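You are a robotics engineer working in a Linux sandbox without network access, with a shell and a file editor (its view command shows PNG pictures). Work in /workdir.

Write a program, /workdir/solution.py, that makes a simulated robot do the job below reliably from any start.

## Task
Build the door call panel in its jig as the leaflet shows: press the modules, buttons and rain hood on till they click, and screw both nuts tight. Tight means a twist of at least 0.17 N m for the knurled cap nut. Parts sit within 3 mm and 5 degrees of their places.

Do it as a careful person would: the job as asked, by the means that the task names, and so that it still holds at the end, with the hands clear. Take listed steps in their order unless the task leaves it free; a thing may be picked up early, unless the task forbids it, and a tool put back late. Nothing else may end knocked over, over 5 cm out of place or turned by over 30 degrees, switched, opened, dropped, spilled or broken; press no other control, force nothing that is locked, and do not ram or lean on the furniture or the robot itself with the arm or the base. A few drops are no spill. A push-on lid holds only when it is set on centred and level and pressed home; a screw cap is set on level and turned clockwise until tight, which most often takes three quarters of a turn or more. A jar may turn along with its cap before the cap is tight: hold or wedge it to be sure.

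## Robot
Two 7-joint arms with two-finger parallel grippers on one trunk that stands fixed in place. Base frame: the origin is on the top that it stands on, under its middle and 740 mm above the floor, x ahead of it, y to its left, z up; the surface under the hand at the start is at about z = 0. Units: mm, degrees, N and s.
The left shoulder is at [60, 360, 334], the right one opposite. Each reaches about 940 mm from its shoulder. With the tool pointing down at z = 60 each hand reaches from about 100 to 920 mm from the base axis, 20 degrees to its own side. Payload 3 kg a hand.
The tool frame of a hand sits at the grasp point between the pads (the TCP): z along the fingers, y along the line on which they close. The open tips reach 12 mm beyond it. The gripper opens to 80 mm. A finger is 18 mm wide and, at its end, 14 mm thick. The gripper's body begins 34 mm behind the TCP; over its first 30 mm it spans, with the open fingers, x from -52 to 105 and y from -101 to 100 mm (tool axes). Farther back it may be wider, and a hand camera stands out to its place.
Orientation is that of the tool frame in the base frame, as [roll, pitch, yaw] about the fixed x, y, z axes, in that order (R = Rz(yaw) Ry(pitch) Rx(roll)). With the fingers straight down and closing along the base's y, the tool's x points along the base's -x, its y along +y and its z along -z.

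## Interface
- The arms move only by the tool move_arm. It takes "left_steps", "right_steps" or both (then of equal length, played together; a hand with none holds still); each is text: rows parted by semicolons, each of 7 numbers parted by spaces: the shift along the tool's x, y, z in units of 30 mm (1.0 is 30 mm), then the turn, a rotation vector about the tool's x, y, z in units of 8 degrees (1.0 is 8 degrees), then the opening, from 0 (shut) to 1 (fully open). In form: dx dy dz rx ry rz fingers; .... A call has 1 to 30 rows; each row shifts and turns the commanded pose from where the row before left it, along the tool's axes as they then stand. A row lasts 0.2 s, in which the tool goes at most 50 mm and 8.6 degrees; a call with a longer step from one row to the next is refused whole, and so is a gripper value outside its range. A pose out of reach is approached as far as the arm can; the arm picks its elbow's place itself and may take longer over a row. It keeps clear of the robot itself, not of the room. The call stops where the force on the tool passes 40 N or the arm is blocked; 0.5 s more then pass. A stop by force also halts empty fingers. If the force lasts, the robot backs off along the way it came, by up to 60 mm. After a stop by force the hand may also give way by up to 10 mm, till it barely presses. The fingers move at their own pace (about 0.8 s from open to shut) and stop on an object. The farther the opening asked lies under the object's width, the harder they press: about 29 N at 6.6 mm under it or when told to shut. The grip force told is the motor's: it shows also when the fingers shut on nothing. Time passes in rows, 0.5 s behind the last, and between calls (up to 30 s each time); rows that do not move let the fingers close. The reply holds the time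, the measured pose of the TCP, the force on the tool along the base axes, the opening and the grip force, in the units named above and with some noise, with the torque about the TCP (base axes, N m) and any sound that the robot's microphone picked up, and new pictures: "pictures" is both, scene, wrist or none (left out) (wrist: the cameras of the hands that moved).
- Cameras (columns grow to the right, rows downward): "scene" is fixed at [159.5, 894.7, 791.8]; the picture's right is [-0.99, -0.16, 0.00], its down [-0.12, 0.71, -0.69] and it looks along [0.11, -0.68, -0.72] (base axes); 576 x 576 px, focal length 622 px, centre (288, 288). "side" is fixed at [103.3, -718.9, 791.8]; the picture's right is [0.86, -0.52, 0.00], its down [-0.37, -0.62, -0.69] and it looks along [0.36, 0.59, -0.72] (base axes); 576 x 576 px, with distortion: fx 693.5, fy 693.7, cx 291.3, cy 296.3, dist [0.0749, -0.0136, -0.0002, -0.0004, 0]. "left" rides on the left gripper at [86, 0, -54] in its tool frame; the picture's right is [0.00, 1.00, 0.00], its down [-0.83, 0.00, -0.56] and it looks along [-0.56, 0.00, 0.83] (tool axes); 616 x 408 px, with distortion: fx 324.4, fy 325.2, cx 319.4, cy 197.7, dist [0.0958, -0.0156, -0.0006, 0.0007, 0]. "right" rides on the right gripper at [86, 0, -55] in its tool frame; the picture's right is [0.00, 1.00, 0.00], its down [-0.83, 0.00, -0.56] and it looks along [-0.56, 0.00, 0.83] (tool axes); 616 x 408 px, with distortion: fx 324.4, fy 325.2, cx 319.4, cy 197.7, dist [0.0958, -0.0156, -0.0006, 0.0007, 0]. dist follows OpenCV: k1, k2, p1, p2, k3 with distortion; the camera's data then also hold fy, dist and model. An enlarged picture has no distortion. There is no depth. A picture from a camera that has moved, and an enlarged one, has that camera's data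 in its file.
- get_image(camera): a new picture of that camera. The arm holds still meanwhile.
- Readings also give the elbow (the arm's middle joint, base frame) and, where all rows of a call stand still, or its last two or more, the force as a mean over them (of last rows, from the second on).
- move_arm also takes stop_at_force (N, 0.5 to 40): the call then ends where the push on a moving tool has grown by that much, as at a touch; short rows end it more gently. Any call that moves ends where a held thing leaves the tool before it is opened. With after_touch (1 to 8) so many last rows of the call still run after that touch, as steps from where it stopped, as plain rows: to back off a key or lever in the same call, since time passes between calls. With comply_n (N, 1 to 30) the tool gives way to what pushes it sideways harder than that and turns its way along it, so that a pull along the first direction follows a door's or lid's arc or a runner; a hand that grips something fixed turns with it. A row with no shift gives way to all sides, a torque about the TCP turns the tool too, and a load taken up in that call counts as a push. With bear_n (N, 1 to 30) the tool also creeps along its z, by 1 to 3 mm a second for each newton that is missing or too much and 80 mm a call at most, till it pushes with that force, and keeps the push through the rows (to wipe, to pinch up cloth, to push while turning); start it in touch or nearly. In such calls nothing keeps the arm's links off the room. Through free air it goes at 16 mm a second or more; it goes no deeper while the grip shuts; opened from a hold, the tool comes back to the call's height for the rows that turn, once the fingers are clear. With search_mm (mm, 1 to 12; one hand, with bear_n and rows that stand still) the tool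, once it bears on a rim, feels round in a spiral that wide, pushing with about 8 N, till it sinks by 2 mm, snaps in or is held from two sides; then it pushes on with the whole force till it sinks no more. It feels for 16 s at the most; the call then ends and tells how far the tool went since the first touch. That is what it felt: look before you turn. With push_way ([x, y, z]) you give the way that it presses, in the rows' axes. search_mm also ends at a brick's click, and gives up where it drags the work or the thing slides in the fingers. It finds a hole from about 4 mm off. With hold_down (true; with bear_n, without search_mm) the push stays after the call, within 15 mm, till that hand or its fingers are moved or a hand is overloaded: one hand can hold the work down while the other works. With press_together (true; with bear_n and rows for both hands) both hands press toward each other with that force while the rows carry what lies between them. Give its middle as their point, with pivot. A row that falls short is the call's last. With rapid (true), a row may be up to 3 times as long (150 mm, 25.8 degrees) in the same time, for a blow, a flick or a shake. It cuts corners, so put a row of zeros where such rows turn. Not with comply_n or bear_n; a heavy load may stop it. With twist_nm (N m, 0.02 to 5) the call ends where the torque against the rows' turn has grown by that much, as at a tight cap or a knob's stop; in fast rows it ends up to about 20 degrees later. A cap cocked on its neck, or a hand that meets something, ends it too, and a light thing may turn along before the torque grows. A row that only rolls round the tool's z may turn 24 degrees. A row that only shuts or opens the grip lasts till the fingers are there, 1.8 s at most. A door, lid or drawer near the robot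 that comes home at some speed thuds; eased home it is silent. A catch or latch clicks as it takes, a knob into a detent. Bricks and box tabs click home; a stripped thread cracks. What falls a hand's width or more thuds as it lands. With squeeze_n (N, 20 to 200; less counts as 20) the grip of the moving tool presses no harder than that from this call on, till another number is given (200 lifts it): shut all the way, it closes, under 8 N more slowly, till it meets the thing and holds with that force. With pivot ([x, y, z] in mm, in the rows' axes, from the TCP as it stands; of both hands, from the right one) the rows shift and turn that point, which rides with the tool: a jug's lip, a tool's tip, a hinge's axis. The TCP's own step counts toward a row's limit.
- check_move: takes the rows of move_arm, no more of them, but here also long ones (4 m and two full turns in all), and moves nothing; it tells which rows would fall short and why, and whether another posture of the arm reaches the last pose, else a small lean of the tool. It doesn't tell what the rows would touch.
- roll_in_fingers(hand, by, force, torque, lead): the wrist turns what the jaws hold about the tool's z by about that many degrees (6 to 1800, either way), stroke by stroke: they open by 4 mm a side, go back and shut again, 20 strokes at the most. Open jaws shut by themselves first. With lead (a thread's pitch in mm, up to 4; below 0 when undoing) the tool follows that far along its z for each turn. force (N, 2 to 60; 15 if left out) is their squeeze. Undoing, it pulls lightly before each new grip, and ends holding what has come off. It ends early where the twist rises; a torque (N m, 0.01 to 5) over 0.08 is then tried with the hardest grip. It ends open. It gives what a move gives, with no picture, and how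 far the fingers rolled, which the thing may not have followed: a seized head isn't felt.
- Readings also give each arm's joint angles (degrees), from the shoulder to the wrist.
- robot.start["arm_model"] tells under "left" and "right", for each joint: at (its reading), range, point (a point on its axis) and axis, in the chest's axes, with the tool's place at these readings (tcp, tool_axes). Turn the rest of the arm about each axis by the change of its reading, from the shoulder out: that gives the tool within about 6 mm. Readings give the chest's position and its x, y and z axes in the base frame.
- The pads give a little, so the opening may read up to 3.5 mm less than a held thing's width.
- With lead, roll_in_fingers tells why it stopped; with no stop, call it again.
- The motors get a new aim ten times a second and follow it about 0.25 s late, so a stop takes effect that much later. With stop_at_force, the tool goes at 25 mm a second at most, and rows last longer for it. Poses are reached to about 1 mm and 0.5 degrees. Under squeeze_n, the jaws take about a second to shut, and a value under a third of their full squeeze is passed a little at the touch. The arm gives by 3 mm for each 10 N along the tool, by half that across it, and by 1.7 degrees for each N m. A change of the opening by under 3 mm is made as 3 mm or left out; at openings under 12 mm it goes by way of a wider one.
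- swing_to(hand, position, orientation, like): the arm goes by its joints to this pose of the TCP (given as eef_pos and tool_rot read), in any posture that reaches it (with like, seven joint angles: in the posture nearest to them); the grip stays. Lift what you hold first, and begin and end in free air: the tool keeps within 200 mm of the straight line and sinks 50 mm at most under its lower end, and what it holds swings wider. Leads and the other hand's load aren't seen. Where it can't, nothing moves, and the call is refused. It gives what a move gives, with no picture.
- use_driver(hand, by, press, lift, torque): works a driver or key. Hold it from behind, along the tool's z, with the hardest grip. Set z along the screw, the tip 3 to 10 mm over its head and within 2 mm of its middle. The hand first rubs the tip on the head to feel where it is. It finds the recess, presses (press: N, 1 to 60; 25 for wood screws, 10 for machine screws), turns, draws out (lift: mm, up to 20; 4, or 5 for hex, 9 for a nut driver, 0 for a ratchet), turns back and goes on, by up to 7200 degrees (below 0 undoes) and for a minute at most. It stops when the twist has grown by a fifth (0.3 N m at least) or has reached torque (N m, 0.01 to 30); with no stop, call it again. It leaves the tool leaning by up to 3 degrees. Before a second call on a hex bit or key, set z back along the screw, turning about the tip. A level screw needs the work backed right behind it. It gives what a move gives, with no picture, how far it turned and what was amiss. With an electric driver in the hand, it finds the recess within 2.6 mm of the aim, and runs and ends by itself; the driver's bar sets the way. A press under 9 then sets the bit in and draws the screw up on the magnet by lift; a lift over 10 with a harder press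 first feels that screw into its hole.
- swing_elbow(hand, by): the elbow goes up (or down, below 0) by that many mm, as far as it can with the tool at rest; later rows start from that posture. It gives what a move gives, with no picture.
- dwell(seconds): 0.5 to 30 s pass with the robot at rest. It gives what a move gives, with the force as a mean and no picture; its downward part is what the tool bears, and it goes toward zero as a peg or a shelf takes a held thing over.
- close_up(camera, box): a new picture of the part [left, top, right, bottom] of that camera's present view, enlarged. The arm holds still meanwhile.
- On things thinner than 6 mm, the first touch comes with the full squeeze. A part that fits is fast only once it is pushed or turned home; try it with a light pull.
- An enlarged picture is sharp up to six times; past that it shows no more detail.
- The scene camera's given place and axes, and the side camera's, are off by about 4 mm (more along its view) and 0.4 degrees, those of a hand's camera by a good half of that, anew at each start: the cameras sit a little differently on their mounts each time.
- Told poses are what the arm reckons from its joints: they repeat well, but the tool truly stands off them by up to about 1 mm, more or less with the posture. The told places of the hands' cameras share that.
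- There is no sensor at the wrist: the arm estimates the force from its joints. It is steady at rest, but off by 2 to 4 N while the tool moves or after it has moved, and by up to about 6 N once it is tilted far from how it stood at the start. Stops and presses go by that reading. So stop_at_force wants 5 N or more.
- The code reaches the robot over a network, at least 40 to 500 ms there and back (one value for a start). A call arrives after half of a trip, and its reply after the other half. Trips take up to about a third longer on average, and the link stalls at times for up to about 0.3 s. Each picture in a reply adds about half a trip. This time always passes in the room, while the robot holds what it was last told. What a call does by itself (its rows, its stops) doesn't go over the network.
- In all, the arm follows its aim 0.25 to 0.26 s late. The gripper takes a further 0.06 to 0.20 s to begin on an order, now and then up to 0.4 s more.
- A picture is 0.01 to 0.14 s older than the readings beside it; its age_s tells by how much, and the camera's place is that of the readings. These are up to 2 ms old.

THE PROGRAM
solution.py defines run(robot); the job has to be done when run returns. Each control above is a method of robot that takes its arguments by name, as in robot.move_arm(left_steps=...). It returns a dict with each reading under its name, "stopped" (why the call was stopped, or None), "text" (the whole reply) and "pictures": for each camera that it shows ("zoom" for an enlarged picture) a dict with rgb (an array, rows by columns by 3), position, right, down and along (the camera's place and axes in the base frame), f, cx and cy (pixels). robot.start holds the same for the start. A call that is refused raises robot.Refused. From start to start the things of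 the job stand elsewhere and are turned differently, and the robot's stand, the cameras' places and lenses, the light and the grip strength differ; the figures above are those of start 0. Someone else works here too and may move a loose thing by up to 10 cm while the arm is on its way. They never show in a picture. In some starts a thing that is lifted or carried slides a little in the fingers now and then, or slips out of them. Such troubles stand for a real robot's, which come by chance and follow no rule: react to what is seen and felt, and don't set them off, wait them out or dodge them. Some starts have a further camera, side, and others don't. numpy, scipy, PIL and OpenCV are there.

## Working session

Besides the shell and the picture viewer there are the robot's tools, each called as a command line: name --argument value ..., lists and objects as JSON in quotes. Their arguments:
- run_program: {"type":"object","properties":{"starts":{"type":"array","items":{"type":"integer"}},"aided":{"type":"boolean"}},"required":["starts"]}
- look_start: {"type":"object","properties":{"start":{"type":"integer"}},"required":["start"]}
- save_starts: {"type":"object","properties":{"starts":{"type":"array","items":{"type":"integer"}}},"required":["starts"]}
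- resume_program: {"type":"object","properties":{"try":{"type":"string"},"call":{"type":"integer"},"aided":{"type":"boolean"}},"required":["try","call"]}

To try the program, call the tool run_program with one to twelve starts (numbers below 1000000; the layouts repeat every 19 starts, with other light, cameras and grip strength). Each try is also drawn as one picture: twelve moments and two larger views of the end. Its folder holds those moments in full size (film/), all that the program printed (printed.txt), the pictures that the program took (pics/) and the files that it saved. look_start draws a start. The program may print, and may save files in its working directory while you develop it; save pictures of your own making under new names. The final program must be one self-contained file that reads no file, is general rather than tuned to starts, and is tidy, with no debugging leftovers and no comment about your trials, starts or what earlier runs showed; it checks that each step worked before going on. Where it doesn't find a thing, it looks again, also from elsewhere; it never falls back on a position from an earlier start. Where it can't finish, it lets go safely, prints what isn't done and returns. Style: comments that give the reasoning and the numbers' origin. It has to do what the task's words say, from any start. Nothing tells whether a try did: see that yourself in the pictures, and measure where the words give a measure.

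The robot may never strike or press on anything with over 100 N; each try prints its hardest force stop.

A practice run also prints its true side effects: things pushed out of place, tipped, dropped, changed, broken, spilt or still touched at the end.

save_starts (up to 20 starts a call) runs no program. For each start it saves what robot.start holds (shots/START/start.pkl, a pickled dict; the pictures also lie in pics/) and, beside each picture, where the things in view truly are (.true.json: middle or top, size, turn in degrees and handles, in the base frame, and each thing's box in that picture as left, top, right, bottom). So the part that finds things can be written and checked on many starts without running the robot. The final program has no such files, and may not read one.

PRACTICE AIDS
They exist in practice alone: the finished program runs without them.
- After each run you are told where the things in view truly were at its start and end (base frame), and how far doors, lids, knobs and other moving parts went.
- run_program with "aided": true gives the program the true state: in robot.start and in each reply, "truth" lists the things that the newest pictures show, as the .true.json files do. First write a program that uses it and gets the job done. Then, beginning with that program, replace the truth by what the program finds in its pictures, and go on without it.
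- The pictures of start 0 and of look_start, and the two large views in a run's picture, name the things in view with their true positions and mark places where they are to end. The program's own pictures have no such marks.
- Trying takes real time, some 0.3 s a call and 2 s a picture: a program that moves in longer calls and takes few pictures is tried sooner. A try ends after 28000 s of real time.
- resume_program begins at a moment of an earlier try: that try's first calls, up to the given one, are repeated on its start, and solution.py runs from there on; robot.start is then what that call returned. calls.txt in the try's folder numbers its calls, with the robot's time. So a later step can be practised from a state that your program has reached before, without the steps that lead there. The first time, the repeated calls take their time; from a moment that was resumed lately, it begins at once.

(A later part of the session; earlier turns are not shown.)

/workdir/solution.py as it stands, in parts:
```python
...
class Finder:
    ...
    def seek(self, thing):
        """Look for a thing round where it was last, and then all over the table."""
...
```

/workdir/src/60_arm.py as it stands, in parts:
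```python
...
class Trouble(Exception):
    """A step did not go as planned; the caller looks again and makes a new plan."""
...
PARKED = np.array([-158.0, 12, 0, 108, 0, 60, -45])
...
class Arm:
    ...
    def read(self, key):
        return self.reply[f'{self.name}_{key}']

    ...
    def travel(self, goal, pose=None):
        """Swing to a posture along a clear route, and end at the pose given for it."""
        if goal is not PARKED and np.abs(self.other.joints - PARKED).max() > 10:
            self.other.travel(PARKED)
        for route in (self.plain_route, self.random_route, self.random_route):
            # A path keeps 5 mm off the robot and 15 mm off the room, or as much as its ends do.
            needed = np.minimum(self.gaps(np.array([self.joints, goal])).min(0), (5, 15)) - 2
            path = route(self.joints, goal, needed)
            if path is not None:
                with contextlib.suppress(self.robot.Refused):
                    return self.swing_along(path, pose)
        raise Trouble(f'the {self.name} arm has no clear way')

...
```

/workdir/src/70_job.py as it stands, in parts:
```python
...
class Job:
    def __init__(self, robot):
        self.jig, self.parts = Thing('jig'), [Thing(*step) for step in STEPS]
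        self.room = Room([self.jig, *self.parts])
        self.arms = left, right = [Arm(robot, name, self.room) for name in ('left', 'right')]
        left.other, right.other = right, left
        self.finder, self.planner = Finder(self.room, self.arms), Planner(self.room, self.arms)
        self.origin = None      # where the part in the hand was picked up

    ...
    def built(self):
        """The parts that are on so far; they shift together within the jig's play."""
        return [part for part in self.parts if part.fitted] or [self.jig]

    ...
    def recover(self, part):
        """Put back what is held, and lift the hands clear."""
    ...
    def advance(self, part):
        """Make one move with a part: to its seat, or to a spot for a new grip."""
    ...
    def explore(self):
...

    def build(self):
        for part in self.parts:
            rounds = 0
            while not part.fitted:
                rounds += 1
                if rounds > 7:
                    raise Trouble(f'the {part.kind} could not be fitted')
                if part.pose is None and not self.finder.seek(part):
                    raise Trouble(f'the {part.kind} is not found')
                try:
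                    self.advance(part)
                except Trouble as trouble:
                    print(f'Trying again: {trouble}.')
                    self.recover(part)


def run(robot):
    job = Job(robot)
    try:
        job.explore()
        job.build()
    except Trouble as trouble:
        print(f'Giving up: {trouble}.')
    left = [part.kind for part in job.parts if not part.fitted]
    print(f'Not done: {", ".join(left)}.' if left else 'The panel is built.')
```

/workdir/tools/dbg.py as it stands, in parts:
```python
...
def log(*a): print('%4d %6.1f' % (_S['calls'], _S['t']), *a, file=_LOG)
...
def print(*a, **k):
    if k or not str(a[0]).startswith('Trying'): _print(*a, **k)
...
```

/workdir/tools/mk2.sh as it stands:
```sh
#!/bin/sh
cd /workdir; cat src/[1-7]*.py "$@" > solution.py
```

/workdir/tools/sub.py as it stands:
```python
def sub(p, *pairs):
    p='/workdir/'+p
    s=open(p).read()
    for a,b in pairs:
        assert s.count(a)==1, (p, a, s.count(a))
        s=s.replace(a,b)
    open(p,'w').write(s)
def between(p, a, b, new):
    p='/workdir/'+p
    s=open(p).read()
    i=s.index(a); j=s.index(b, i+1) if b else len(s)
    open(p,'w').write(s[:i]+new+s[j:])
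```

```bash
cd /workdir; sed 's/  */ /g' runs/036_start18/log.txt | grep -v "fit view_load\|  lower" | cut -c1-200 | awk '/stroke/{n++; if(n%4!=1) next} {print}'
```

```text
 736 0.0 PLAN nut cpu 13 left cost 7.4 w 23 lean 0/0 G 0.0 -0.0 16.0 180.0 0.0 120.0 -> 410.0 -120.0 0.0 0.0 0.0 -150.0
 745 1239.5 fit take nut sup 0.64 by [1.78 -0.59 -0.03 -0.00 -0.00 0.85] 278.8 -226.5 -0.0 -0.0 0.0 -13.8
 749 1246.4 grip l z 16.3 F [0.8, -1.6, 1.4] M [0.17, 0.0, -0.18] o 22.2 37.7 
 757 1261.8 lower -1.07
 759 1265.0 PLAN nut cpu 16 right cost 2.7 w 23 lean 0/0 G -0.0 -0.0 16.0 180.0 0.0 60.0 -> seat
 785 1311.5 fit view_seat panel sup 0.67 by [-0.29 -0.39 0.05 -0.01 -0.00 0.08] 255.9 48.1 10.0 0.0 -0.0 -90.0
 789 1316.0 fit take nut sup 0.65 by [0.42 -0.80 -0.12 0.00 0.00 0.55] 410.4 -120.8 -0.1 -0.0 -0.0 -149.4
 793 1323.8 grip r z 16.1 F [0.4, 0.0, 0.0] M [0.1, 0.02, 0.29] o 22.9 37.5 
 802 1337.4 lower 3.84
 804 1338.6 HIGH nut mean [-0.10 3.01 5.36] max 5.6
 805 1338.6 stroke 152 z 66.6 aim 66.6 nut 51.1 F [2.4, -0.9, -0.9] o 22.1
 833 1396.1 stroke 168 z 65.2 aim 65.3 nut 49.3 F [0.7, -0.3, -1.7] o 23.0
 861 1452.0 stroke 168 z 64.0 aim 63.4 nut 47.4 F [-1.6, -0.4, -0.8] o 22.2
 889 1506.9 stroke 168 z 61.7 aim 61.6 nut 45.6 F [1.2, -0.4, -2.0] o 22.7
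 897 1522.6 screw r z 62.2 F [-0.5, -1.0, -0.7] M [0.22, -0.13, 0.03] o 22.2 38.2 STOP stopped in row 4 (right hand): the torque grew by the amount asked; the commanded pose is now the measured one
 904 1533.4 screw r z 61.0 F [0.3, 0.3, -0.7] M [0.29, -0.06, 0.07] o 22.2 38.4 STOP stopped in row 5 (right hand): the torque grew by the amount asked; the commanded pose is now the measured one
 908 1537.2 fit view_seat panel sup 0.62 by [0.53 0.90 0.92 -0.00 -0.01 -0.11] 256.5 49.0 10.9 0.0 -0.0 -90.1
 908 1537.2 fit check_seat nut sup 0.69 by [-0.77 0.07 -0.28 2.48 -1.41 0.08] 255.9 178.6 46.1 -1.4 2.5 -150.1
 908 1537.2 fit check_seat nut sup 0.66 by [-0.60 0.15 -5.08 2.41 -1.71 -0.37] 256.1 178.7 46.3 -1.2 2.7 -150.5
 908 1537.2 CHECK nut miss 1.4 [-0.07 -0.77 -0.28 1.42 2.48 0.08] fast True [257.0, 178.0, 52.0] -135.0 0
 908 1537.2 PLAN nut cpu 19 right cost 3.7 w 23 lean 15/15 G 3.2 0.0 17.8 180.0 -15.0 180.0 -> seat
 915 1547.2 fit view_seat panel sup 0.70 by [-1.11 0.71 0.35 0.00 -0.00 0.05] 255.4 49.7 10.4 0.0 0.0 -90.1
 921 1554.4 fit take nut sup 0.75 by [0.82 -0.09 -0.03 0.00 -0.00 0.28] 358.4 -430.3 -0.1 0.0 -0.0 0.7
 925 1561.4 grip r z 17.7 F [0.2, -1.2, 0.8] M [0.18, -0.14, 0.26] o 22.7 38.3 
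 936 1577.7 lower 5.76
 938 1579.0 HIGH nut mean [0.25 0.64 5.18] max 5.4
 946 1594.0 stroke 168 z 68.0 aim 68.5 nut 50.7 F [0.6, 0.5, -1.8] o 22.9
 974 1650.5 stroke 168 z 66.1 aim 66.7 nut 48.9 F [1.1, 0.7, -1.4] o 22.2
1002 1707.0 stroke 168 z 64.0 aim 64.8 nut 47.0 F [-0.8, 0.1, -1.6] o 22.7
1030 1767.9 stroke 168 z 62.7 aim 63.6 nut 45.9 F [-0.7, -0.4, -1.7] o 22.4
1031 1769.4 screw r z 62.7 F [-0.5, -0.2, -0.9] M [0.11, -0.18, 0.2] o 22.4 37.6 STOP stopped in row 3 (right hand): the torque grew by the amount asked; the commanded pose is now the measured one
1038 1779.6 screw r z 63.5 F [0.7, -0.3, -1.3] M [0.32, -0.14, 0.11] o 22.2 38.0 STOP stopped in row 5 (right hand): the torque grew by the amount asked; the commanded pose is now the measured one
1042 1783.7 fit view_seat panel sup 0.66 by [0.57 0.08 0.05 0.00 -0.00 0.25] 255.9 49.8 10.0 0.0 0.0 -89.8
1042 1783.7 fit check_seat nut sup 0.75 by [-0.48 0.50 -0.25 1.45 -2.63 -0.25] 255.9 -79.2 45.3 -2.6 -1.5 90.0
1042 1783.7 fit check_seat nut sup 0.68 by [-0.35 0.86 -4.11 0.05 -0.41 2.59] 256.0 -78.8 46.4 -0.4 -0.0 92.8
1042 1783.7 CHECK nut miss 1.4 [-0.50 -0.47 -0.25 2.63 1.45 -0.25] fast True [257.0, -79.0, 52.0] 160.0 0
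1042 1783.7 PLAN hood cpu 38 left cost 5.0 w 55 lean -30/-30 G -0.2 0.0 27.8 180.0 30.0 0.0 -> seat
1060 1831.0 fit view_seat panel sup 0.68 by [1.22 0.50 0.41 0.00 -0.00 -0.09] 257.1 50.3 10.4 0.0 0.0 -89.9
1063 1834.8 REFUSED swing_to it found no way there; nothing moved [ 92. 25. -3. 126. 73. 24. -115.] from [ 75. 15. 3. 138. 41. 32. -143.] other [-154. 12. -5. 108. 1. 60. -46.]
1063 1834.8 random_route left 8 [ 75. 15. 3. 138. 41. 32. -143.] [ 92. 25. -3. 126. 73. 24. -115.] [ 2.73 13. ]
1066 1838.5 REFUSED swing_to it found no way there; nothing moved [ 92. 25. -3. 126. 73. 24. -115.] from [ 88. 6. -9. 122. 65. 2. -137.] other [-154. 12. -5. 108. 1. 60. -46.]
1066 1838.5 random_route left 7 [ 88. 6. -9. 122. 65. 2. -137.] [ 92. 25. -3. 126. 73. 24. -115.] [ 2.73 13. ]
1069 1842.7 REFUSED swing_to it found no way there; nothing moved [ 92. 25. -3. 126. 73. 24. -115.] from [ 80. 11. -4. 131. 84. 20. -149.] other [-154. 12. -5. 108. 1. 60. -46.]
1069 1842.7 TROUBLE the left arm has no clear way
1069 1842.7 PLAN hood cpu 55 left cost 6.6 w 55 lean 45/45 G 5.5 0.0 28.8 180.0 -45.0 180.0 -> 390.0 -80.0 0.0 0.0 0.0 0.0
1074 1867.3 fit take hood sup 0.75 by [1.68 0.19 -0.08 0.02 -0.00 -0.27] 69.9 -211.2 0.6 0.1 -0.0 42.1
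1078 1874.9 grip l z 29.7 F [2.1, -0.9, 1.8] M [-0.03, 0.32, -0.38] o 54.2 38.2 
1089 1892.3 lower 0.20
1091 1895.0 PLAN hood cpu 57 right cost 0.2 w 55 lean 0/0 G -6.8 0.0 27.0 180.0 0.0 0.0 -> seat
1112 1934.2 fit view_seat panel sup 0.73 by [-0.17 -0.93 0.33 0.00 -0.00 0.24] 257.0 49.4 10.3 0.0 0.0 -89.7
1116 1939.9 fit take hood sup 0.72 by [0.32 -0.27 -0.01 -0.02 0.02 0.28] 390.3 -80.3 -0.0 -0.0 0.0 0.3
1120 1947.5 grip r z 27.2 F [0.2, -0.5, 0.1] M [0.03, 0.07, 0.16] o 54.6 38.0 
1129 1962.6 lower 1.16
1131 1963.9 down hood mean [0.52 0.27 1.12] max 1.3
1132 1967.1 press r z 64.2 F [1.4, 1.6, -2.1] M [0.18, 0.04, 0.23] o 54.6 38.1 STOP heard: snap
1136 1971.0 fit view_seat panel sup 0.76 by [-0.59 -0.18 0.26 -0.00 -0.00 0.04] 256.4 49.2 10.3 0.0 -0.0 -89.6
1136 1971.0 fit check_seat hood sup 0.85 by [0.33 1.09 0.11 0.78 0.29 0.03] 255.9 167.8 36.9 -0.3 0.8 -89.6
1136 1971.0 fit check_seat hood sup 0.85 by [0.34 1.06 -4.86 0.70 0.27 0.04] 255.9 167.8 36.9 -0.3 0.7 -89.6
1136 1971.0 CHECK hood miss 1.3 [-1.09 0.33 0.11 -0.29 0.78 0.03] fast True [257.0, 168.0, 54.0] -90.0 0
1136 1971.0 END cpu 58
```

View /workdir/runs/036_start18/film.png

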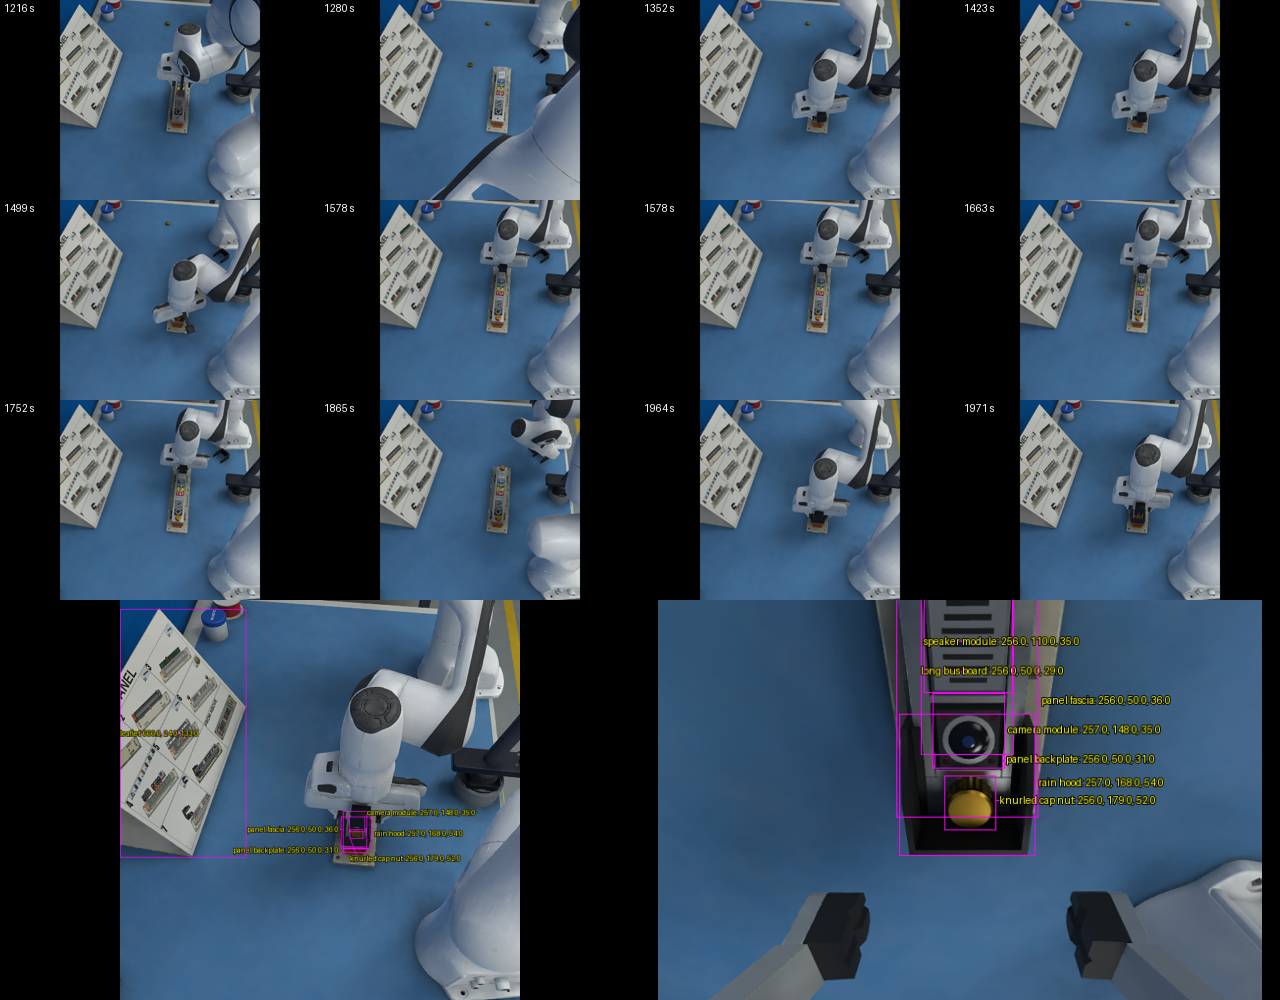

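```bash
cd /workdir/tools; grep -A6 "^ 793" ../runs/036_start18/log.txt | cut -c1-150; cat > /tmp/e.py <<'EOF'
from sub import *
between('src/70_job.py', '    def build(self):', None, '''    def build(self):
        for part in self.parts:
            rounds = 0
            while not part.fitted:
                rounds += 1
                if rounds > 10:
                    raise Trouble(f'the {part.kind} could not be fitted')
                if part.pose is None and not self.finder.seek(part):
                    raise Trouble(f'the {part.kind} is not found')
                try:
                    self.advance(part)
                except self.troubles as trouble:
                    print(f'Trying again: {trouble}.')
                    self.recover(part)


def run(robot):
    job = Job(robot)
    try:
        job.explore()
        job.build()
    except job.troubles as trouble:
        print(f'Giving up: {trouble}.')
    for arm in job.arms:
        with contextlib.suppress(*job.troubles):
            arm.travel(PARKED)
    left = [part.kind for part in job.parts if not part.fitted]
    print(f'Not done: {", ".join(left)}.' if left else 'The panel is built.')
''')
sub('src/70_job.py', ("        self.origin = None ", "        self.troubles = Trouble, robot.Refused\n        self.origin = None "))
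sub('src/60_arm.py', ("""        if goal is not PARKED and np.abs(self.other.joints - PARKED).max() > 10:
""", """        if goal is not PARKED and np.abs(self.other.joints - PARKED).max() > 15:
"""))
EOF
python3 - < /tmp/e.py; cd ..; tools/mk2.sh tools/dbg.py; python3 -c "import ast;ast.parse(open('solution.py').read())"; cat > tools/sm.sh <<'EOF'
#!/bin/sh
# sm.sh RUNPREFIX: one short summary per run
for d in /workdir/runs/$1*; do
  echo "== $(basename $d) L$(( ${d##*start} % 19 )) $(tail -1 $d/log.txt | tr -s ' ') plans $(grep -c PLAN $d/log.txt) high $(grep HIGH $d/log.txt | grep -vc nut) | $(tail -1 $d/printed.txt | cut -c1-80)"
  awk '/PLAN/{p=$4} /TROUBLE|passed its limit|heard: [^s]/{s=$0; gsub(/ +/," ",s); sub(/F \[.*STOP/,"",s); print "  ", substr(s,1,130)} /CHECK/{if($6>2.2) print "  ",$1,$4,"miss",$6}' $d/log.txt | head -${N:-14}
done
EOF
chmod +x tools/sm.sh
```

```text
 793 1323.8     grip r z 16.1 F [0.4, 0.0, 0.0] M [0.1, 0.02, 0.29] o 22.9 37.5 
 799 1330.2   fit view_load nut sup 0.66 by [-1.45 -0.11 1.20 -0.12 -1.10 -0.01] 
 802 1337.4   lower 3.84
 804 1338.6   fit view_load nut sup 0.66 by [-3.30 0.00 -1.60 -0.18 -0.96 -0.00] 
 804 1338.6   HIGH nut mean [-0.10 3.01 5.36] max 5.6
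 805 1338.6   stroke 152 z 66.6 aim 66.6 nut 51.1 F [2.4, -0.9, -0.9] o 22.1
 812 1353.2   stroke 168 z 66.3 aim 66.7 nut 50.7 F [1.5, -1.5, -1.1] o 22.9
```

run_program --starts '[1995,1997,1998,1999,2000,2002,2005,2006,2008,2010]' --aided true

```text
start 1995: the program ran to its end; ended at 1772 s after 1017 calls; force stops 1, the hardest at 44 N; side effects: none; picture: runs/037_start1995/film.png
truly, at the start (base frame, mm): panel backplate middle [335.0, 101.0, 21.0], turned -94.0 degrees; long bus board middle [348.0, 469.0, 9.0], turned 87.0 degrees; panel fascia middle [432.0, 94.0, 10.0], turned -81.0 degrees; camera module middle [631.0, -230.0, 13.0], turned 68.0 degrees; speaker module middle [367.0, -191.0, 13.0], turned 137.0 degrees; red flat button middle [372.0, -246.0, 9.0], turned -1.0 degrees; yellow flat button middle [458.0, -270.0, 9.0], turned -118.0 degrees; green flat button middle [318.0, -113.0, 9.0], turned 31.0 degrees; blue flat button middle [188.0, 102.0, 9.0], turned 135.0 degrees; reader module middle [181.0, -202.0, 13.0], turned -134.0 degrees; knurled cap nut middle [455.0, -219.0, 7.0], turned 49.0 degrees; knurled cap nut middle [457.0, -159.0, 7.0], turned -128.0 degrees; rain hood middle [302.0, -286.0, 17.0], turned -149.0 degrees; leaflet middle [629.0, 195.0, 133.0], turned -96.0 degrees; wire reel middle [686.0, -510.0, 24.0], turned -83.0 degrees; sealed screw tub middle [696.0, -400.0, 32.0], turned -86.0 degrees
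truly, at the end (base frame, mm): panel backplate middle [256.0, 100.0, 31.0], turned -90.0 degrees; long bus board middle [255.0, 99.0, 29.0], turned -90.0 degrees; panel fascia middle [255.0, 100.0, 36.0], turned -90.0 degrees; camera module middle [255.0, 197.0, 35.0], turned -90.0 degrees; speaker module middle [255.0, 159.0, 35.0], turned 90.0 degrees; red flat button middle [255.0, 107.0, 35.0], turned 90.0 degrees; yellow flat button middle [255.0, 85.0, 35.0], turned 91.0 degrees; green flat button middle [255.0, 63.0, 35.0], turned -90.0 degrees; blue flat button middle [256.0, 41.0, 35.0], turned -90.0 degrees; reader module middle [256.0, 6.0, 35.0], turned -90.0 degrees; knurled cap nut middle [256.0, -29.0, 52.0], turned 56.0 degrees; knurled cap nut middle [255.0, 229.0, 52.0], turned -35.0 degrees; rain hood middle [255.0, 218.0, 54.0], turned -90.0 degrees
The panel is built.

start 1997: the program ran to its end; ended at 809 s after 491 calls; force stops 0; side effects: none; picture: runs/037_start1997/film.png
truly, at the start (base frame, mm): panel backplate middle [330.0, 85.0, 21.0], turned -90.0 degrees; long bus board middle [461.0, 370.0, 9.0], turned -9.0 degrees; panel fascia middle [471.0, 118.0, 10.0], turned -91.0 degrees; camera module middle [324.0, -313.0, 13.0], turned -162.0 degrees; speaker module middle [529.0, -307.0, 13.0], turned 99.0 degrees; red flat button middle [345.0, -129.0, 9.0], turned -70.0 degrees; yellow flat button middle [401.0, 20.0, 9.0], turned -20.0 degrees; green flat button middle [428.0, -281.0, 9.0], turned -62.0 degrees; blue flat button middle [472.0, -382.0, 9.0], turned -151.0 degrees; reader module middle [477.0, -178.0, 13.0], turned -149.0 degrees; knurled cap nut middle [404.0, -218.0, 7.0],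 turned -68.0 degrees; knurled cap nut middle [164.0, -16.0, 7.0], turned -79.0 degrees; rain hood middle [306.0, -222.0, 17.0], turned -94.0 degrees; leaflet middle [648.0, 36.0, 133.0], turned -87.0 degrees; sealed screw tub middle [696.0, -450.0, 32.0], turned -86.0 degrees; wire reel middle [686.0, -560.0, 24.0], turned -83.0 degrees
truly, at the end (base frame, mm): panel backplate middle [256.0, 50.0, 31.0], turned -90.0 degrees; long bus board middle [255.0, 50.0, 29.0], turned -90.0 degrees; panel fascia middle [471.0, 118.0, 10.0], turned -91.0 degrees; camera module middle [255.0, 148.0, 35.0], turned -90.0 degrees; speaker module middle [529.0, -307.0, 13.0], turned 99.0 degrees; red flat button middle [345.0, -129.0, 9.0], turned -70.0 degrees; yellow flat button middle [401.0, 20.0, 9.0], turned -20.0 degrees; green flat button middle [428.0, -281.0, 9.0], turned -62.0 degrees; blue flat button middle [472.0, -382.0, 9.0], turned -151.0 degrees; reader module middle [477.0, -178.0, 13.0], turned -149.0 degrees; knurled cap nut middle [404.0, -218.0, 7.0], turned -68.0 degrees; knurled cap nut middle [164.0, -16.0, 7.0], turned -79.0 degrees; rain hood middle [306.0, -222.0, 17.0], turned -94.0 degrees
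Giving up: the camera is not found.
Not done: camera, speaker, red, yellow, green, blue, reader, fascia, nut, nut, hood.

start 1998: the program ran to its end; ended at 1806 s after 1140 calls; force stops 0; side effects: none; picture: runs/037_start1998/film.png
truly, at the start (base frame, mm): panel backplate middle [388.0, 16.0, 21.0], turned -90.0 degrees; long bus board middle [171.0, 201.0, 9.0], turned 59.0 degrees; panel fascia middle [457.0, 119.0, 10.0], turned -92.0 degrees; camera module middle [445.0, -127.0, 13.0], turned 9.0 degrees; speaker module middle [191.0, -313.0, 13.0], turned 113.0 degrees; red flat button middle [467.0, -310.0, 9.0], turned 70.0 degrees; yellow flat button middle [385.0, -396.0, 9.0], turned -102.0 degrees; green flat button middle [172.0, -235.0, 9.0], turned -17.0 degrees; blue flat button middle [365.0, -215.0, 9.0], turned -162.0 degrees; reader module middle [486.0, -393.0, 13.0], turned 55.0 degrees; knurled cap nut middle [349.0, -313.0, 7.0], turned 65.0 degrees; knurled cap nut middle [441.0, -234.0, 7.0], turned 109.0 degrees; rain hood middle [247.0, -526.0, 17.0], turned -85.0 degrees; leaflet middle [645.0, -1.0, 133.0], turned -98.0 degrees; sealed screw tub middle [696.0, -550.0, 32.0], turned -86.0 degrees; wire reel middle [686.0, -660.0, 24.0], turned -83.0 degrees
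truly, at the end (base frame, mm): panel backplate middle [256.0, -51.0, 31.0], turned -90.0 degrees; long bus board middle [256.0, -51.0, 29.0], turned -90.0 degrees; panel fascia middle [256.0, -51.0, 36.0], turned -90.0 degrees; camera module middle [256.0, 47.0, 35.0], turned -90.0 degrees; speaker module middle [256.0, 9.0, 35.0], turned -90.0 degrees; red flat button middle [256.0, -43.0, 35.0], turned -91.0 degrees; yellow flat button middle [256.0, -65.0, 35.0], turned 90.0 degrees; green flat button middle [255.0, -87.0, 35.0], turned -90.0 degrees; blue flat button middle [255.0, -109.0, 35.0], turned -90.0 degrees; reader module middle [255.0, -144.0, 35.0], turned 90.0 degrees; knurled cap nut middle [255.0, -180.0, 52.0], turned -15.0 degrees; knurled cap nut middle [257.0, 78.0, 52.0], turned -168.0 degrees; rain hood middle [256.0, 67.0, 54.0], turned -90.0 degrees
The panel is built.

start 1999: the program ran to its end; ended at 581 s after 389 calls; force stops 0; side effects: none; picture: runs/037_start1999/film.png
truly, at the start (base frame, mm): panel backplate middle [356.0, 270.0, 21.0], turned -88.0 degrees; long bus board middle [169.0, 540.0, 9.0], turned -116.0 degrees; panel fascia middle [435.0, 274.0, 10.0], turned -88.0 degrees; camera module middle [513.0, -26.0, 13.0], turned 7.0 degrees; speaker module middle [205.0, -93.0, 13.0], turned -92.0 degrees; red flat button middle [155.0, 136.0, 9.0], turned -134.0 degrees; yellow flat button middle [440.0, -92.0, 9.0], turned 39.0 degrees; green flat button middle [517.0, 101.0, 9.0], turned 161.0 degrees; blue flat button middle [142.0, 36.0, 9.0], turned 104.0 degrees; reader module middle [407.0, 65.0, 13.0], turned -173.0 degrees; knurled cap nut middle [38.0, -77.0, 7.0], turned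 85.0 degrees; knurled cap nut middle [373.0, 8.0, 7.0], turned 46.0 degrees; rain hood middle [415.0, -176.0, 17.0], turned 96.0 degrees; leaflet middle [643.0, 365.0, 133.0], turned -97.0 degrees; sealed screw tub middle [696.0, -250.0, 32.0], turned -86.0 degrees; wire reel middle [686.0, -360.0, 24.0], turned -83.0 degrees
truly, at the end (base frame, mm): panel backplate middle [256.0, 251.0, 31.0], turned -90.0 degrees; long bus board middle [256.0, 251.0, 29.0], turned -90.0 degrees; panel fascia middle [435.0, 274.0, 10.0], turned -88.0 degrees; camera module middle [257.0, 349.0, 35.0], turned 90.0 degrees; speaker module middle [256.0, 311.0, 35.0], turned 89.0 degrees; red flat button middle [110.0, 140.0, 9.0], turned 60.0 degrees; yellow flat button middle [440.0, -92.0, 9.0], turned 39.0 degrees; green flat button middle [517.0, 101.0, 9.0], turned 161.0 degrees; blue flat button middle [142.0, 36.0, 9.0], turned 104.0 degrees; reader module middle [407.0, 65.0, 13.0], turned -173.0 degrees; knurled cap nut middle [38.0, -77.0, 7.0], turned 85.0 degrees; knurled cap nut middle [373.0, 8.0, 7.0], turned 46.0 degrees; rain hood middle [415.0, -176.0, 17.0], turned 96.0 degrees
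Giving up: the red could not be fitted.
Not done: red, yellow, green, blue, reader, fascia, nut, nut, hood.

start 2000: the program crashed; ended at 1797 s after 1102 calls; force stops 0; side effects: none; picture: runs/037_start2000/film.png
truly, at the start (base frame, mm): panel backplate middle [359.0, 318.0, 21.0], turned -81.0 degrees; long bus board middle [277.0, 593.0, 9.0], turned 48.0 degrees; panel fascia middle [468.0, 442.0, 10.0], turned -88.0 degrees; camera module middle [505.0, -20.0, 13.0], turned -48.0 degrees; speaker module middle [295.0, -129.0, 13.0], turned 125.0 degrees; red flat button middle [102.0, 202.0, 9.0], turned 68.0 degrees; yellow flat button middle [129.0, 64.0, 9.0], turned -22.0 degrees; green flat button middle [442.0, 224.0, 9.0], turned 42.0 degrees; blue flat button middle [381.0, 113.0, 9.0], turned 149.0 degrees; reader module middle [277.0, -266.0, 13.0], turned 7.0 degrees; knurled cap nut middle [220.0, 25.0, 7.0], turned -175.0 degrees; rain hood middle [343.0, -39.0, 17.0], turned -37.0 degrees; leaflet middle [646.0, 265.0, 133.0], turned -91.0 degrees; sealed screw tub middle [696.0, -250.0, 32.0], turned -86.0 degrees; wire reel middle [686.0, -360.0, 24.0], turned -83.0 degrees; product box middle [696.0, 750.0, 30.0], turned -93.0 degrees
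truly, at the end (base frame, mm): panel backplate middle [256.0, 251.0, 31.0], turned -90.0 degrees; long bus board middle [256.0, 251.0, 29.0], turned -90.0 degrees; panel fascia middle [256.0, 251.0, 36.0], turned -90.0 degrees; camera module middle [256.0, 349.0, 35.0], turned 90.0 degrees; speaker module middle [256.0, 311.0, 35.0], turned 90.0 degrees; red flat button middle [256.0, 259.0, 35.0], turned -89.0 degrees; yellow flat button middle [256.0, 237.0, 35.0], turned -90.0 degrees; green flat button middle [256.0, 215.0, 35.0], turned -90.0 degrees; blue flat button middle [256.0, 193.0, 35.0], turned 89.0 degrees; reader module middle [256.0, 158.0, 35.0], turned -90.0 degrees; knurled cap nut middle [257.0, 380.0, 52.0], turned -51.0 degrees; knurled cap nut middle [256.0, 122.0, 52.0], turned 125.0 degrees; rain hood middle [257.0, 369.0, 55.0], turned -90.0 degrees; leaflet middle [646.0, 265.0, 133.0], turned -91.0 degrees
Traceback (most recent call last):
  File "solution.py", line 2061, in run
    _run(Spy(robot)); log('END cpu %.0f' % time.process_time())
    ~~~~^^^^^^^^^^^^
  File "solution.py", line 1943, in run
    job.build()
    ~~~~~~~~~^^
  File "solution.py", line 1933, in build
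    self.advance(part)
    ~~~~~~~~~~~~^^^^^^
  File "solution.py", line 2054, in advance
    def advance(self, part): _dump(self); return _advance(self, part)
                                                 ~~~~~~~~^^^^^^^^^^^^
  File "solution.py", line 1907, in advance
    self.fit(part, move)
    ~~~~~~~~^^^^^^^^^^^^
  File "solution.py", line 1872, in fit
    miss = self.check_seat(arm, part)
  File "solution.py", line 1965, in new
    r = old(*a, **k); after(r, *a, **k); return r
  File "solution.py", line 1700, in check_seat
    view = self.view_seat(arm, part)
  File "solution.py", line 1685, in view_seat
    view.blockers = fingers + [part.item] * part.seated
                              ~~~~~~~~~~~~^~~~~~~~~~~~~
TypeError: can't multiply sequence by non-int of type 'numpy.bool'

start 2002: the program crashed; ended at 2040 s after 1111 calls; force stops 2, the hardest at 48 N; side effects: none; picture: runs/037_start2002/film.png
truly, at the start (base frame, mm): panel backplate middle [353.0, 278.0, 21.0], turned 97.0 degrees; long bus board middle [417.0, 579.0, 9.0], turned 92.0 degrees; panel fascia middle [437.0, 223.0, 10.0], turned -89.0 degrees; camera module middle [299.0, -209.0, 13.0], turned 178.0 degrees; speaker module middle [407.0, -58.0, 13.0], turned 160.0 degrees; red flat button middle [158.0, -120.0, 9.0], turned -129.0 degrees; yellow flat button middle [327.0, 71.0, 9.0], turned 134.0 degrees; green flat button middle [176.0, 105.0, 9.0], turned -99.0 degrees; blue flat button middle [548.0, -177.0, 9.0], turned 93.0 degrees; reader module middle [470.0, -38.0, 13.0], turned -141.0 degrees; knurled cap nut middle [320.0, -55.0, 7.0], turned -62.0 degrees; knurled cap nut middle [404.0, 6.0, 7.0], turned 153.0 degrees; rain hood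 middle [97.0, 118.0, 17.0], turned -168.0 degrees; leaflet middle [629.0, 262.0, 133.0], turned -76.0 degrees; sealed screw tub middle [696.0, -300.0, 32.0], turned -86.0 degrees; product box middle [696.0, 700.0, 30.0], turned -93.0 degrees
truly, at the end (base frame, mm): panel backplate middle [257.0, 201.0, 31.0], turned -90.0 degrees; long bus board middle [257.0, 200.0, 29.0], turned -90.0 degrees; panel fascia middle [257.0, 200.0, 36.0], turned -90.0 degrees; camera module middle [257.0, 298.0, 35.0], turned 90.0 degrees; speaker module middle [257.0, 260.0, 35.0], turned -90.0 degrees; red flat button middle [257.0, 208.0, 35.0], turned 90.0 degrees; yellow flat button middle [257.0, 186.0, 35.0], turned 91.0 degrees; green flat button middle [257.0, 164.0, 35.0], turned 90.0 degrees; blue flat button middle [257.0, 142.0, 35.0], turned 91.0 degrees; reader module middle [257.0, 107.0, 35.0], turned -90.0 degrees; knurled cap nut middle [257.0, 330.0, 52.0], turned 3.0 degrees; knurled cap nut middle [257.0, 72.0, 52.0], turned 134.0 degrees; rain hood middle [257.0, 318.0, 55.0], turned -90.0 degrees; leaflet middle [629.0, 262.0, 133.0], turned -76.0 degrees
Traceback (most recent call last):
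  File "solution.py", line 2061, in run
    _run(Spy(robot)); log('END cpu %.0f' % time.process_time())
    ~~~~^^^^^^^^^^^^
  File "solution.py", line 1943, in run
    job.build()
    ~~~~~~~~~^^
  File "solution.py", line 1933, in build
    self.advance(part)
    ~~~~~~~~~~~~^^^^^^
  File "solution.py", line 2054, in advance
    def advance(self, part): _dump(self); return _advance(self, part)
                                                 ~~~~~~~~^^^^^^^^^^^^
  File "solution.py", line 1907, in advance
    self.fit(part, move)
    ~~~~~~~~^^^^^^^^^^^^
  File "solution.py", line 1872, in fit
    miss = self.check_seat(arm, part)
  File "solution.py", line 1965, in new
    r = old(*a, **k); after(r, *a, **k); return r
  File "solution.py", line 1700, in check_seat
    view = self.view_seat(arm, part)
  File "solution.py", line 1685, in view_seat
    view.blockers = fingers + [part.item] * part.seated
                              ~~~~~~~~~~~~^~~~~~~~~~~~~
TypeError: can't multiply sequence by non-int of type 'numpy.bool'

start 2005: the program ran to its end; ended at 1870 s after 1270 calls; force stops 2, the hardest at 44 N; side effects: none; picture: runs/037_start2005/film.png
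truly, at the start (base frame, mm): panel backplate middle [347.0, 82.0, 21.0], turned -91.0 degrees; long bus board middle [381.0, 500.0, 9.0], turned 167.0 degrees; panel fascia middle [439.0, 215.0, 10.0], turned -92.0 degrees; camera module middle [180.0, -19.0, 13.0], turned -163.0 degrees; speaker module middle [295.0, -219.0, 13.0], turned 133.0 degrees; red flat button middle [377.0, -146.0, 9.0], turned -147.0 degrees; yellow flat button middle [453.0, 0.0, 9.0], turned 53.0 degrees; green flat button middle [135.0, 114.0, 9.0], turned -15.0 degrees; blue flat button middle [195.0, 87.0, 9.0], turned -68.0 degrees; reader module middle [175.0, -158.0, 13.0], turned -56.0 degrees; knurled cap nut middle [301.0, -126.0, 7.0], turned 133.0 degrees; knurled cap nut middle [198.0, -92.0, 7.0], turned 163.0 degrees; rain hood middle [494.0, -193.0, 17.0], turned 51.0 degrees; leaflet middle [656.0, 160.0, 133.0], turned -84.0 degrees; sealed screw tub middle [696.0, -300.0, 32.0], turned -86.0 degrees; wire reel middle [686.0, -410.0, 24.0], turned -83.0 degrees
truly, at the end (base frame, mm): panel backplate middle [256.0, 200.0, 31.0], turned -90.0 degrees; long bus board middle [256.0, 201.0, 29.0], turned -90.0 degrees; panel fascia middle [256.0, 200.0, 36.0], turned -90.0 degrees; camera module middle [256.0, 299.0, 35.0], turned 90.0 degrees; speaker module middle [256.0, 261.0, 35.0], turned -90.0 degrees; red flat button middle [256.0, 209.0, 35.0], turned 90.0 degrees; yellow flat button middle [256.0, 187.0, 35.0], turned -90.0 degrees; green flat button middle [256.0, 165.0, 35.0], turned -89.0 degrees; blue flat button middle [256.0, 143.0, 35.0], turned 90.0 degrees; reader module middle [257.0, 108.0, 35.0], turned 90.0 degrees; knurled cap nut middle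 [255.0, 329.0, 52.0], turned 122.0 degrees; knurled cap nut middle [427.0, 77.0, 7.0], turned -132.0 degrees; rain hood middle [494.0, -193.0, 17.0], turned 51.0 degrees
Giving up: the nut could not be fitted.
Not done: nut, hood.

start 2006: the program ran to its end; ended at 248 s after 182 calls; force stops 0; side effects: none; picture: runs/037_start2006/film.png
truly, at the start (base frame, mm): panel backplate middle [354.0, 289.0, 21.0], turned -81.0 degrees; long bus board middle [347.0, 644.0, 9.0], turned 122.0 degrees; panel fascia middle [458.0, 318.0, 10.0], turned -86.0 degrees; camera module middle [119.0, -60.0, 13.0], turned 154.0 degrees; speaker module middle [220.0, -208.0, 13.0], turned 130.0 degrees; red flat button middle [544.0, -138.0, 9.0], turned 0.0 degrees; yellow flat button middle [378.0, -25.0, 9.0], turned 23.0 degrees; green flat button middle [173.0, 6.0, 9.0], turned -91.0 degrees; blue flat button middle [383.0, 41.0, 9.0], turned -20.0 degrees; reader module middle [462.0, -12.0, 13.0], turned 5.0 degrees; knurled cap nut middle [316.0, 94.0, 7.0], turned 108.0 degrees; knurled cap nut middle [477.0, -212.0, 7.0], turned -102.0 degrees; rain hood middle [322.0, -179.0, 17.0], turned -154.0 degrees; leaflet middle [645.0, 235.0, 133.0], turned -94.0 degrees; sealed screw tub middle [696.0, -250.0, 32.0], turned -86.0 degrees; wire reel middle [686.0, -360.0, 24.0], turned -83.0 degrees
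truly, at the end (base frame, mm): panel backplate middle [256.0, 250.0, 31.0], turned -90.0 degrees; long bus board middle [309.0, -131.0, 20.0], turned -67.0 degrees; panel fascia middle [458.0, 318.0, 10.0], turned -86.0 degrees; camera module middle [119.0, -60.0, 13.0], turned 154.0 degrees; speaker module middle [220.0, -208.0, 13.0], turned 130.0 degrees; red flat button middle [544.0, -138.0, 9.0], turned 0.0 degrees; yellow flat button middle [378.0, -25.0, 9.0], turned 23.0 degrees; green flat button middle [173.0, 6.0, 9.0], turned -91.0 degrees; blue flat button middle [383.0, 41.0, 9.0], turned -20.0 degrees; reader module middle [462.0, -12.0, 13.0], turned 5.0 degrees; knurled cap nut middle [316.0, 94.0, 7.0], turned 108.0 degrees; knurled cap nut middle [477.0, -212.0, 7.0], turned -102.0 degrees; rain hood middle [324.0, -184.0, 17.0], turned -153.0 degrees
Giving up: the board could not be fitted.
Not done: board, camera, speaker, red, yellow, green, blue, reader, fascia, nut, nut, hood.

start 2008: the program ran to its end; ended at 1032 s after 703 calls; force stops 0; side effects: none; picture: runs/037_start2008/film.png
truly, at the start (base frame, mm): panel backplate middle [309.0, 254.0, 21.0], turned -90.0 degrees; long bus board middle [252.0, 504.0, 9.0], turned -172.0 degrees; panel fascia middle [393.0, 213.0, 10.0], turned -87.0 degrees; camera module middle [271.0, -162.0, 13.0], turned -72.0 degrees; speaker module middle [286.0, -98.0, 13.0], turned -179.0 degrees; red flat button middle [322.0, -229.0, 9.0], turned -152.0 degrees; yellow flat button middle [489.0, -200.0, 9.0], turned 63.0 degrees; green flat button middle [242.0, -36.0, 9.0], turned 94.0 degrees; blue flat button middle [307.0, 14.0, 9.0], turned -26.0 degrees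; reader module middle [439.0, -278.0, 13.0], turned 25.0 degrees; knurled cap nut middle [218.0, -174.0, 7.0], turned -149.0 degrees; knurled cap nut middle [524.0, -66.0, 7.0], turned -148.0 degrees; rain hood middle [369.0, -143.0, 17.0], turned -88.0 degrees; leaflet middle [605.0, 205.0, 133.0], turned -91.0 degrees; sealed screw tub middle [646.0, -300.0, 32.0], turned -86.0 degrees; wire reel middle [636.0, -410.0, 24.0], turned -83.0 degrees
truly, at the end (base frame, mm): panel backplate middle [205.0, 199.0, 31.0], turned -90.0 degrees; long bus board middle [205.0, 199.0, 29.0], turned -90.0 degrees; panel fascia middle [393.0, 213.0, 10.0], turned -87.0 degrees; camera module middle [205.0, 297.0, 35.0], turned -90.0 degrees; speaker module middle [205.0, 259.0, 35.0], turned 90.0 degrees; red flat button middle [468.0, 124.0, 13.0], turned 148.0 degrees; yellow flat button middle [489.0, -200.0, 9.0], turned 63.0 degrees; green flat button middle [242.0, -36.0, 9.0], turned 94.0 degrees; blue flat button middle [307.0, 14.0, 9.0], turned -26.0 degrees; reader module middle [439.0, -278.0, 13.0], turned 25.0 degrees; knurled cap nut middle [218.0, -174.0, 7.0], turned -149.0 degrees; knurled cap nut middle [524.0, -66.0, 7.0], turned -148.0 degrees; rain hood middle [369.0, -143.0, 17.0], turned -88.0 degrees
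Giving up: the red could not be fitted.
Not done: red, yellow, green, blue, reader, fascia, nut, nut, hood.

start 2010: the program crashed; ended at 2552 s after 1587 calls; force stops 0; side effects: none; picture: runs/037_start2010/film.png
truly, at the start (base frame, mm): panel backplate middle [298.0, 273.0, 21.0], turned -83.0 degrees; long bus board middle [317.0, 520.0, 9.0], turned 156.0 degrees; panel fascia middle [422.0, 209.0, 10.0], turned -92.0 degrees; camera module middle [544.0, -79.0, 13.0], turned -178.0 degrees; speaker module middle [338.0, -226.0, 13.0], turned 142.0 degrees; red flat button middle [159.0, -58.0, 9.0], turned -134.0 degrees; yellow flat button middle [121.0, -7.0, 9.0], turned -92.0 degrees; green flat button middle [151.0, -213.0, 9.0], turned -87.0 degrees; blue flat button middle [424.0, -117.0, 9.0], turned 4.0 degrees; reader module middle [230.0, -127.0, 13.0], turned 55.0 degrees; knurled cap nut middle [373.0, -119.0, 7.0], turned 77.0 degrees; knurled cap nut middle [387.0, -40.0, 7.0], turned 130.0 degrees; rain hood middle [291.0, 31.0, 17.0], turned 34.0 degrees; leaflet middle [612.0, 274.0, 133.0], turned -93.0 degrees; sealed screw tub middle [646.0, -300.0, 32.0], turned -86.0 degrees; wire reel middle [636.0, -410.0, 24.0], turned -83.0 degrees
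truly, at the end (base frame, mm): panel backplate middle [206.0, 200.0, 31.0], turned -90.0 degrees; long bus board middle [207.0, 200.0, 29.0], turned -90.0 degrees; panel fascia middle [206.0, 201.0, 36.0], turned -90.0 degrees; camera module middle [207.0, 298.0, 35.0], turned -90.0 degrees; speaker module middle [207.0, 260.0, 35.0], turned -90.0 degrees; red flat button middle [207.0, 208.0, 35.0], turned -90.0 degrees; yellow flat button middle [207.0, 186.0, 35.0], turned -90.0 degrees; green flat button middle [206.0, 164.0, 35.0], turned 90.0 degrees; blue flat button middle [206.0, 142.0, 35.0], turned -90.0 degrees; reader module middle [206.0, 107.0, 35.0], turned 90.0 degrees; knurled cap nut middle [207.0, 329.0, 52.0], turned 103.0 degrees; knurled cap nut middle [206.0, 71.0, 52.0], turned 43.0 degrees; rain hood middle [206.0, 319.0, 55.0], turned -90.0 degrees; leaflet middle [612.0, 274.0, 133.0], turned -93.0 degrees
Traceback (most recent call last):
  File "solution.py", line 2061, in run
    _run(Spy(robot)); log('END cpu %.0f' % time.process_time())
    ~~~~^^^^^^^^^^^^
  File "solution.py", line 1943, in run
    job.build()
    ~~~~~~~~~^^
  File "solution.py", line 1933, in build
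    self.advance(part)
    ~~~~~~~~~~~~^^^^^^
  File "solution.py", line 2054, in advance
    def advance(self, part): _dump(self); return _advance(self, part)
                                                 ~~~~~~~~^^^^^^^^^^^^
  File "solution.py", line 1907, in advance
    self.fit(part, move)
    ~~~~~~~~^^^^^^^^^^^^
  File "solution.py", line 1872, in fit
    miss = self.check_seat(arm, part)
  File "solution.py", line 1965, in new
    r = old(*a, **k); after(r, *a, **k); return r
  File "solution.py", line 1700, in check_seat
    view = self.view_seat(arm, part)
  File "solution.py", line 1685, in view_seat
    view.blockers = fingers + [part.item] * part.seated
                              ~~~~~~~~~~~~^~~~~~~~~~~~~
TypeError: can't multiply sequence by non-int of type 'numpy.bool'
```

```bash
cd /workdir; N=12 tools/sm.sh 037
```

```text
== 037_start1995 L0 1017 1772.3 END cpu 59 plans 19 high 5 | The panel is built.
   144 board miss 2.7
    194 307.6 TROUBLE the camera does not go onto its seat
    313 497.2 TROUBLE the red is not where it was
    518 844.3 press r z 44.1  heard: snap stopped in row 10 (right hand): the force on the tool passed its limit at 44 N (the reading
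== 037_start1997 L2  491 808.6 END cpu 28 plans 6 high 3 | Not done: camera, speaker, red, yellow, green, blue, reader, fascia, nut, nut, h
   146 board miss 3.1
    146 222.8 TROUBLE the board is not home yet
   190 board miss 2.4
    231 369.4 TROUBLE the camera does not go onto its seat
   293 camera miss 4.1
    293 474.8 TROUBLE the camera is not home yet
    299 481.6 TROUBLE the camera is not where it was
    483 793.4 TROUBLE the camera is not found
== 037_start1998 L3 1140 1805.9 END cpu 104 plans 24 high 3 | The panel is built.
    183 255.0 TROUBLE the camera does not go onto its seat
    257 369.8 TROUBLE the speaker does not show in the fingers as it should
    580 894.8 TROUBLE the green does not show in the fingers as it should
== 037_start1999 L4  389 581.3 END cpu 74 plans 16 high 4 | Not done: red, yellow, green, blue, reader, fascia, nut, nut, hood.
    217 319.6 TROUBLE the camera does not go onto its seat
    347 517.3 TROUBLE the right arm cannot reach down there
    351 523.1 TROUBLE the right arm cannot reach down there
    355 528.9 TROUBLE the right arm cannot reach down there
    359 534.8 TROUBLE the right arm cannot reach down there
    363 540.7 TROUBLE the right arm cannot reach down there
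    367 546.5 TROUBLE the right arm cannot reach down there
    371 552.4 TROUBLE the right arm cannot reach down there
    375 558.3 TROUBLE the right arm cannot reach down there
    379 564.2 TROUBLE the right arm cannot reach down there
    380 565.7 TROUBLE the red could not be fitted
== 037_start2000 L5 1097 1788.7 grip r z 76.2 F [2.2, 1.5, -1.0] M [-0.34, 0.18, 0.19] o 2.2 32.1  plans 21 high 6 | TypeError: can't multiply sequence by non-int of type 'numpy.bool'
   304 speaker miss 2.4
   1088 1773.7 TROUBLE the hood is not home yet
== 037_start2002 L7 1106 2030.5 grip r z 77.2 F [-0.5, -0.6, 0.7] M [0.05, 0.05, 0.13] o 1.8 36.9  plans 24 high 6 | TypeError: can't multiply sequence by non-int of type 'numpy.bool'
   178 board miss 2.4
    580 1027.0 press r z 41.2  heard: snap stopped in row 11 (right hand): the force on the tool passed its limit at 48 N (the readin
    882 1558.0 screw r z 68.9  stopped in row 9 (right hand): the force on the tool passed its limit at 40 N (the readings are from a
   1008 1830.3 TROUBLE the hood is not where it was
   1096 2014.1 TROUBLE the hood is not home yet
== 037_start2005 L10 1270 1870.1 END cpu 123 plans 28 high 7 | Not done: nut, hood.
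    200 270.3 TROUBLE the camera does not go onto its seat
   244 camera miss 2.6
    289 400.7 press r z 46.8  heard: snap stopped in row 11 (right hand): the force on the tool passed its limit at 42 N (the reading
    439 639.8 press r z 42.7  heard: snap stopped in row 11 (right hand): the force on the tool passed its limit at 44 N (the reading
    900 1344.7 travel l z 106.9  heard: thud stopped (left hand): the held thing left the tool; the commanded pose is now the measure
    900 1344.7 TROUBLE the nut slipped out of the fingers
   1007 1490.7 TROUBLE the nut is not where it was
   1027 1513.9 TROUBLE the nut is not where it was
   1048 1536.9 TROUBLE the nut is not where it was
   1080 1585.8 TROUBLE the nut is not where it was
   1112 1633.2 TROUBLE the nut is not where it was
   1132 1654.6 TROUBLE the nut is not where it was
== 037_start2006 L11  182 247.7 END cpu 22 plans 11 high 0 | Not done: board, camera, speaker, red, yellow, green, blue, reader, fascia, nut,
    148 206.2 TROUBLE the board is not where it was
    154 213.2 TROUBLE no way is found to move the board
    157 216.3 TROUBLE no way is found to move the board
    160 219.0 TROUBLE no way is found to move the board
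    162 221.0 TROUBLE no way is found to move the board
    164 222.9 TROUBLE no way is found to move the board
    168 226.4 TROUBLE no way is found to move the board
    170 228.6 TROUBLE no way is found to move the board
    172 230.5 TROUBLE no way is found to move the board
    172 230.5 TROUBLE the board could not be fitted
== 037_start2008 L13  703 1032.2 END cpu 88 plans 19 high 4 | Not done: red, yellow, green, blue, reader, fascia, nut, nut, hood.
    138 186.2 TROUBLE the board does not show in the fingers as it should
    146 195.5 TROUBLE the board does not show in the fingers as it should
   236 board miss 2.7
    253 352.1 TROUBLE the camera slipped out of the fingers
    315 443.2 TROUBLE the camera does not go onto its seat
    453 670.4 TROUBLE the red slipped out of the fingers
    476 707.7 TROUBLE no way is found to move the red
    530 787.7 TROUBLE no way is found to move the red
    551 823.8 TROUBLE no way is found to move the red
    557 829.6 TROUBLE no way is found to move the red
    563 835.5 TROUBLE no way is found to move the red
    569 841.4 TROUBLE no way is found to move the red
== 037_start2010 L15 1582 2542.6 grip r z 78.2 F [0.1, 1.8, 0.4] M [-0.21, 0.05, 0.22] o 2.1 32.2  plans 30 high 7 | TypeError: can't multiply sequence by non-int of type 'numpy.bool'
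   180 board miss 3.4
    180 275.6 TROUBLE the board is not home yet
    229 338.5 TROUBLE the board does not go onto its seat
    308 462.7 TROUBLE the camera does not go onto its seat
    395 594.5 TROUBLE the speaker slipped out of the fingers
    541 838.0 TROUBLE the red slipped out of the fingers
    626 974.7 TROUBLE the yellow does not show in the fingers as it should
    633 983.2 TROUBLE the yellow does not show in the fingers as it should
    928 1489.1 TROUBLE the blue slipped out of the fingers
   1572 2530.2 TROUBLE the hood is not home yet
```

```bash
cd /workdir/runs; s() { sed -n "/^ *$2 /,/^ *$3 /p" 037_start$1/log.txt | sed 's/  */ /g' | cut -c1-${4:-170}; echo; }; s 1997 134 299; s 2006 106 157
```

```text
(no output)
```

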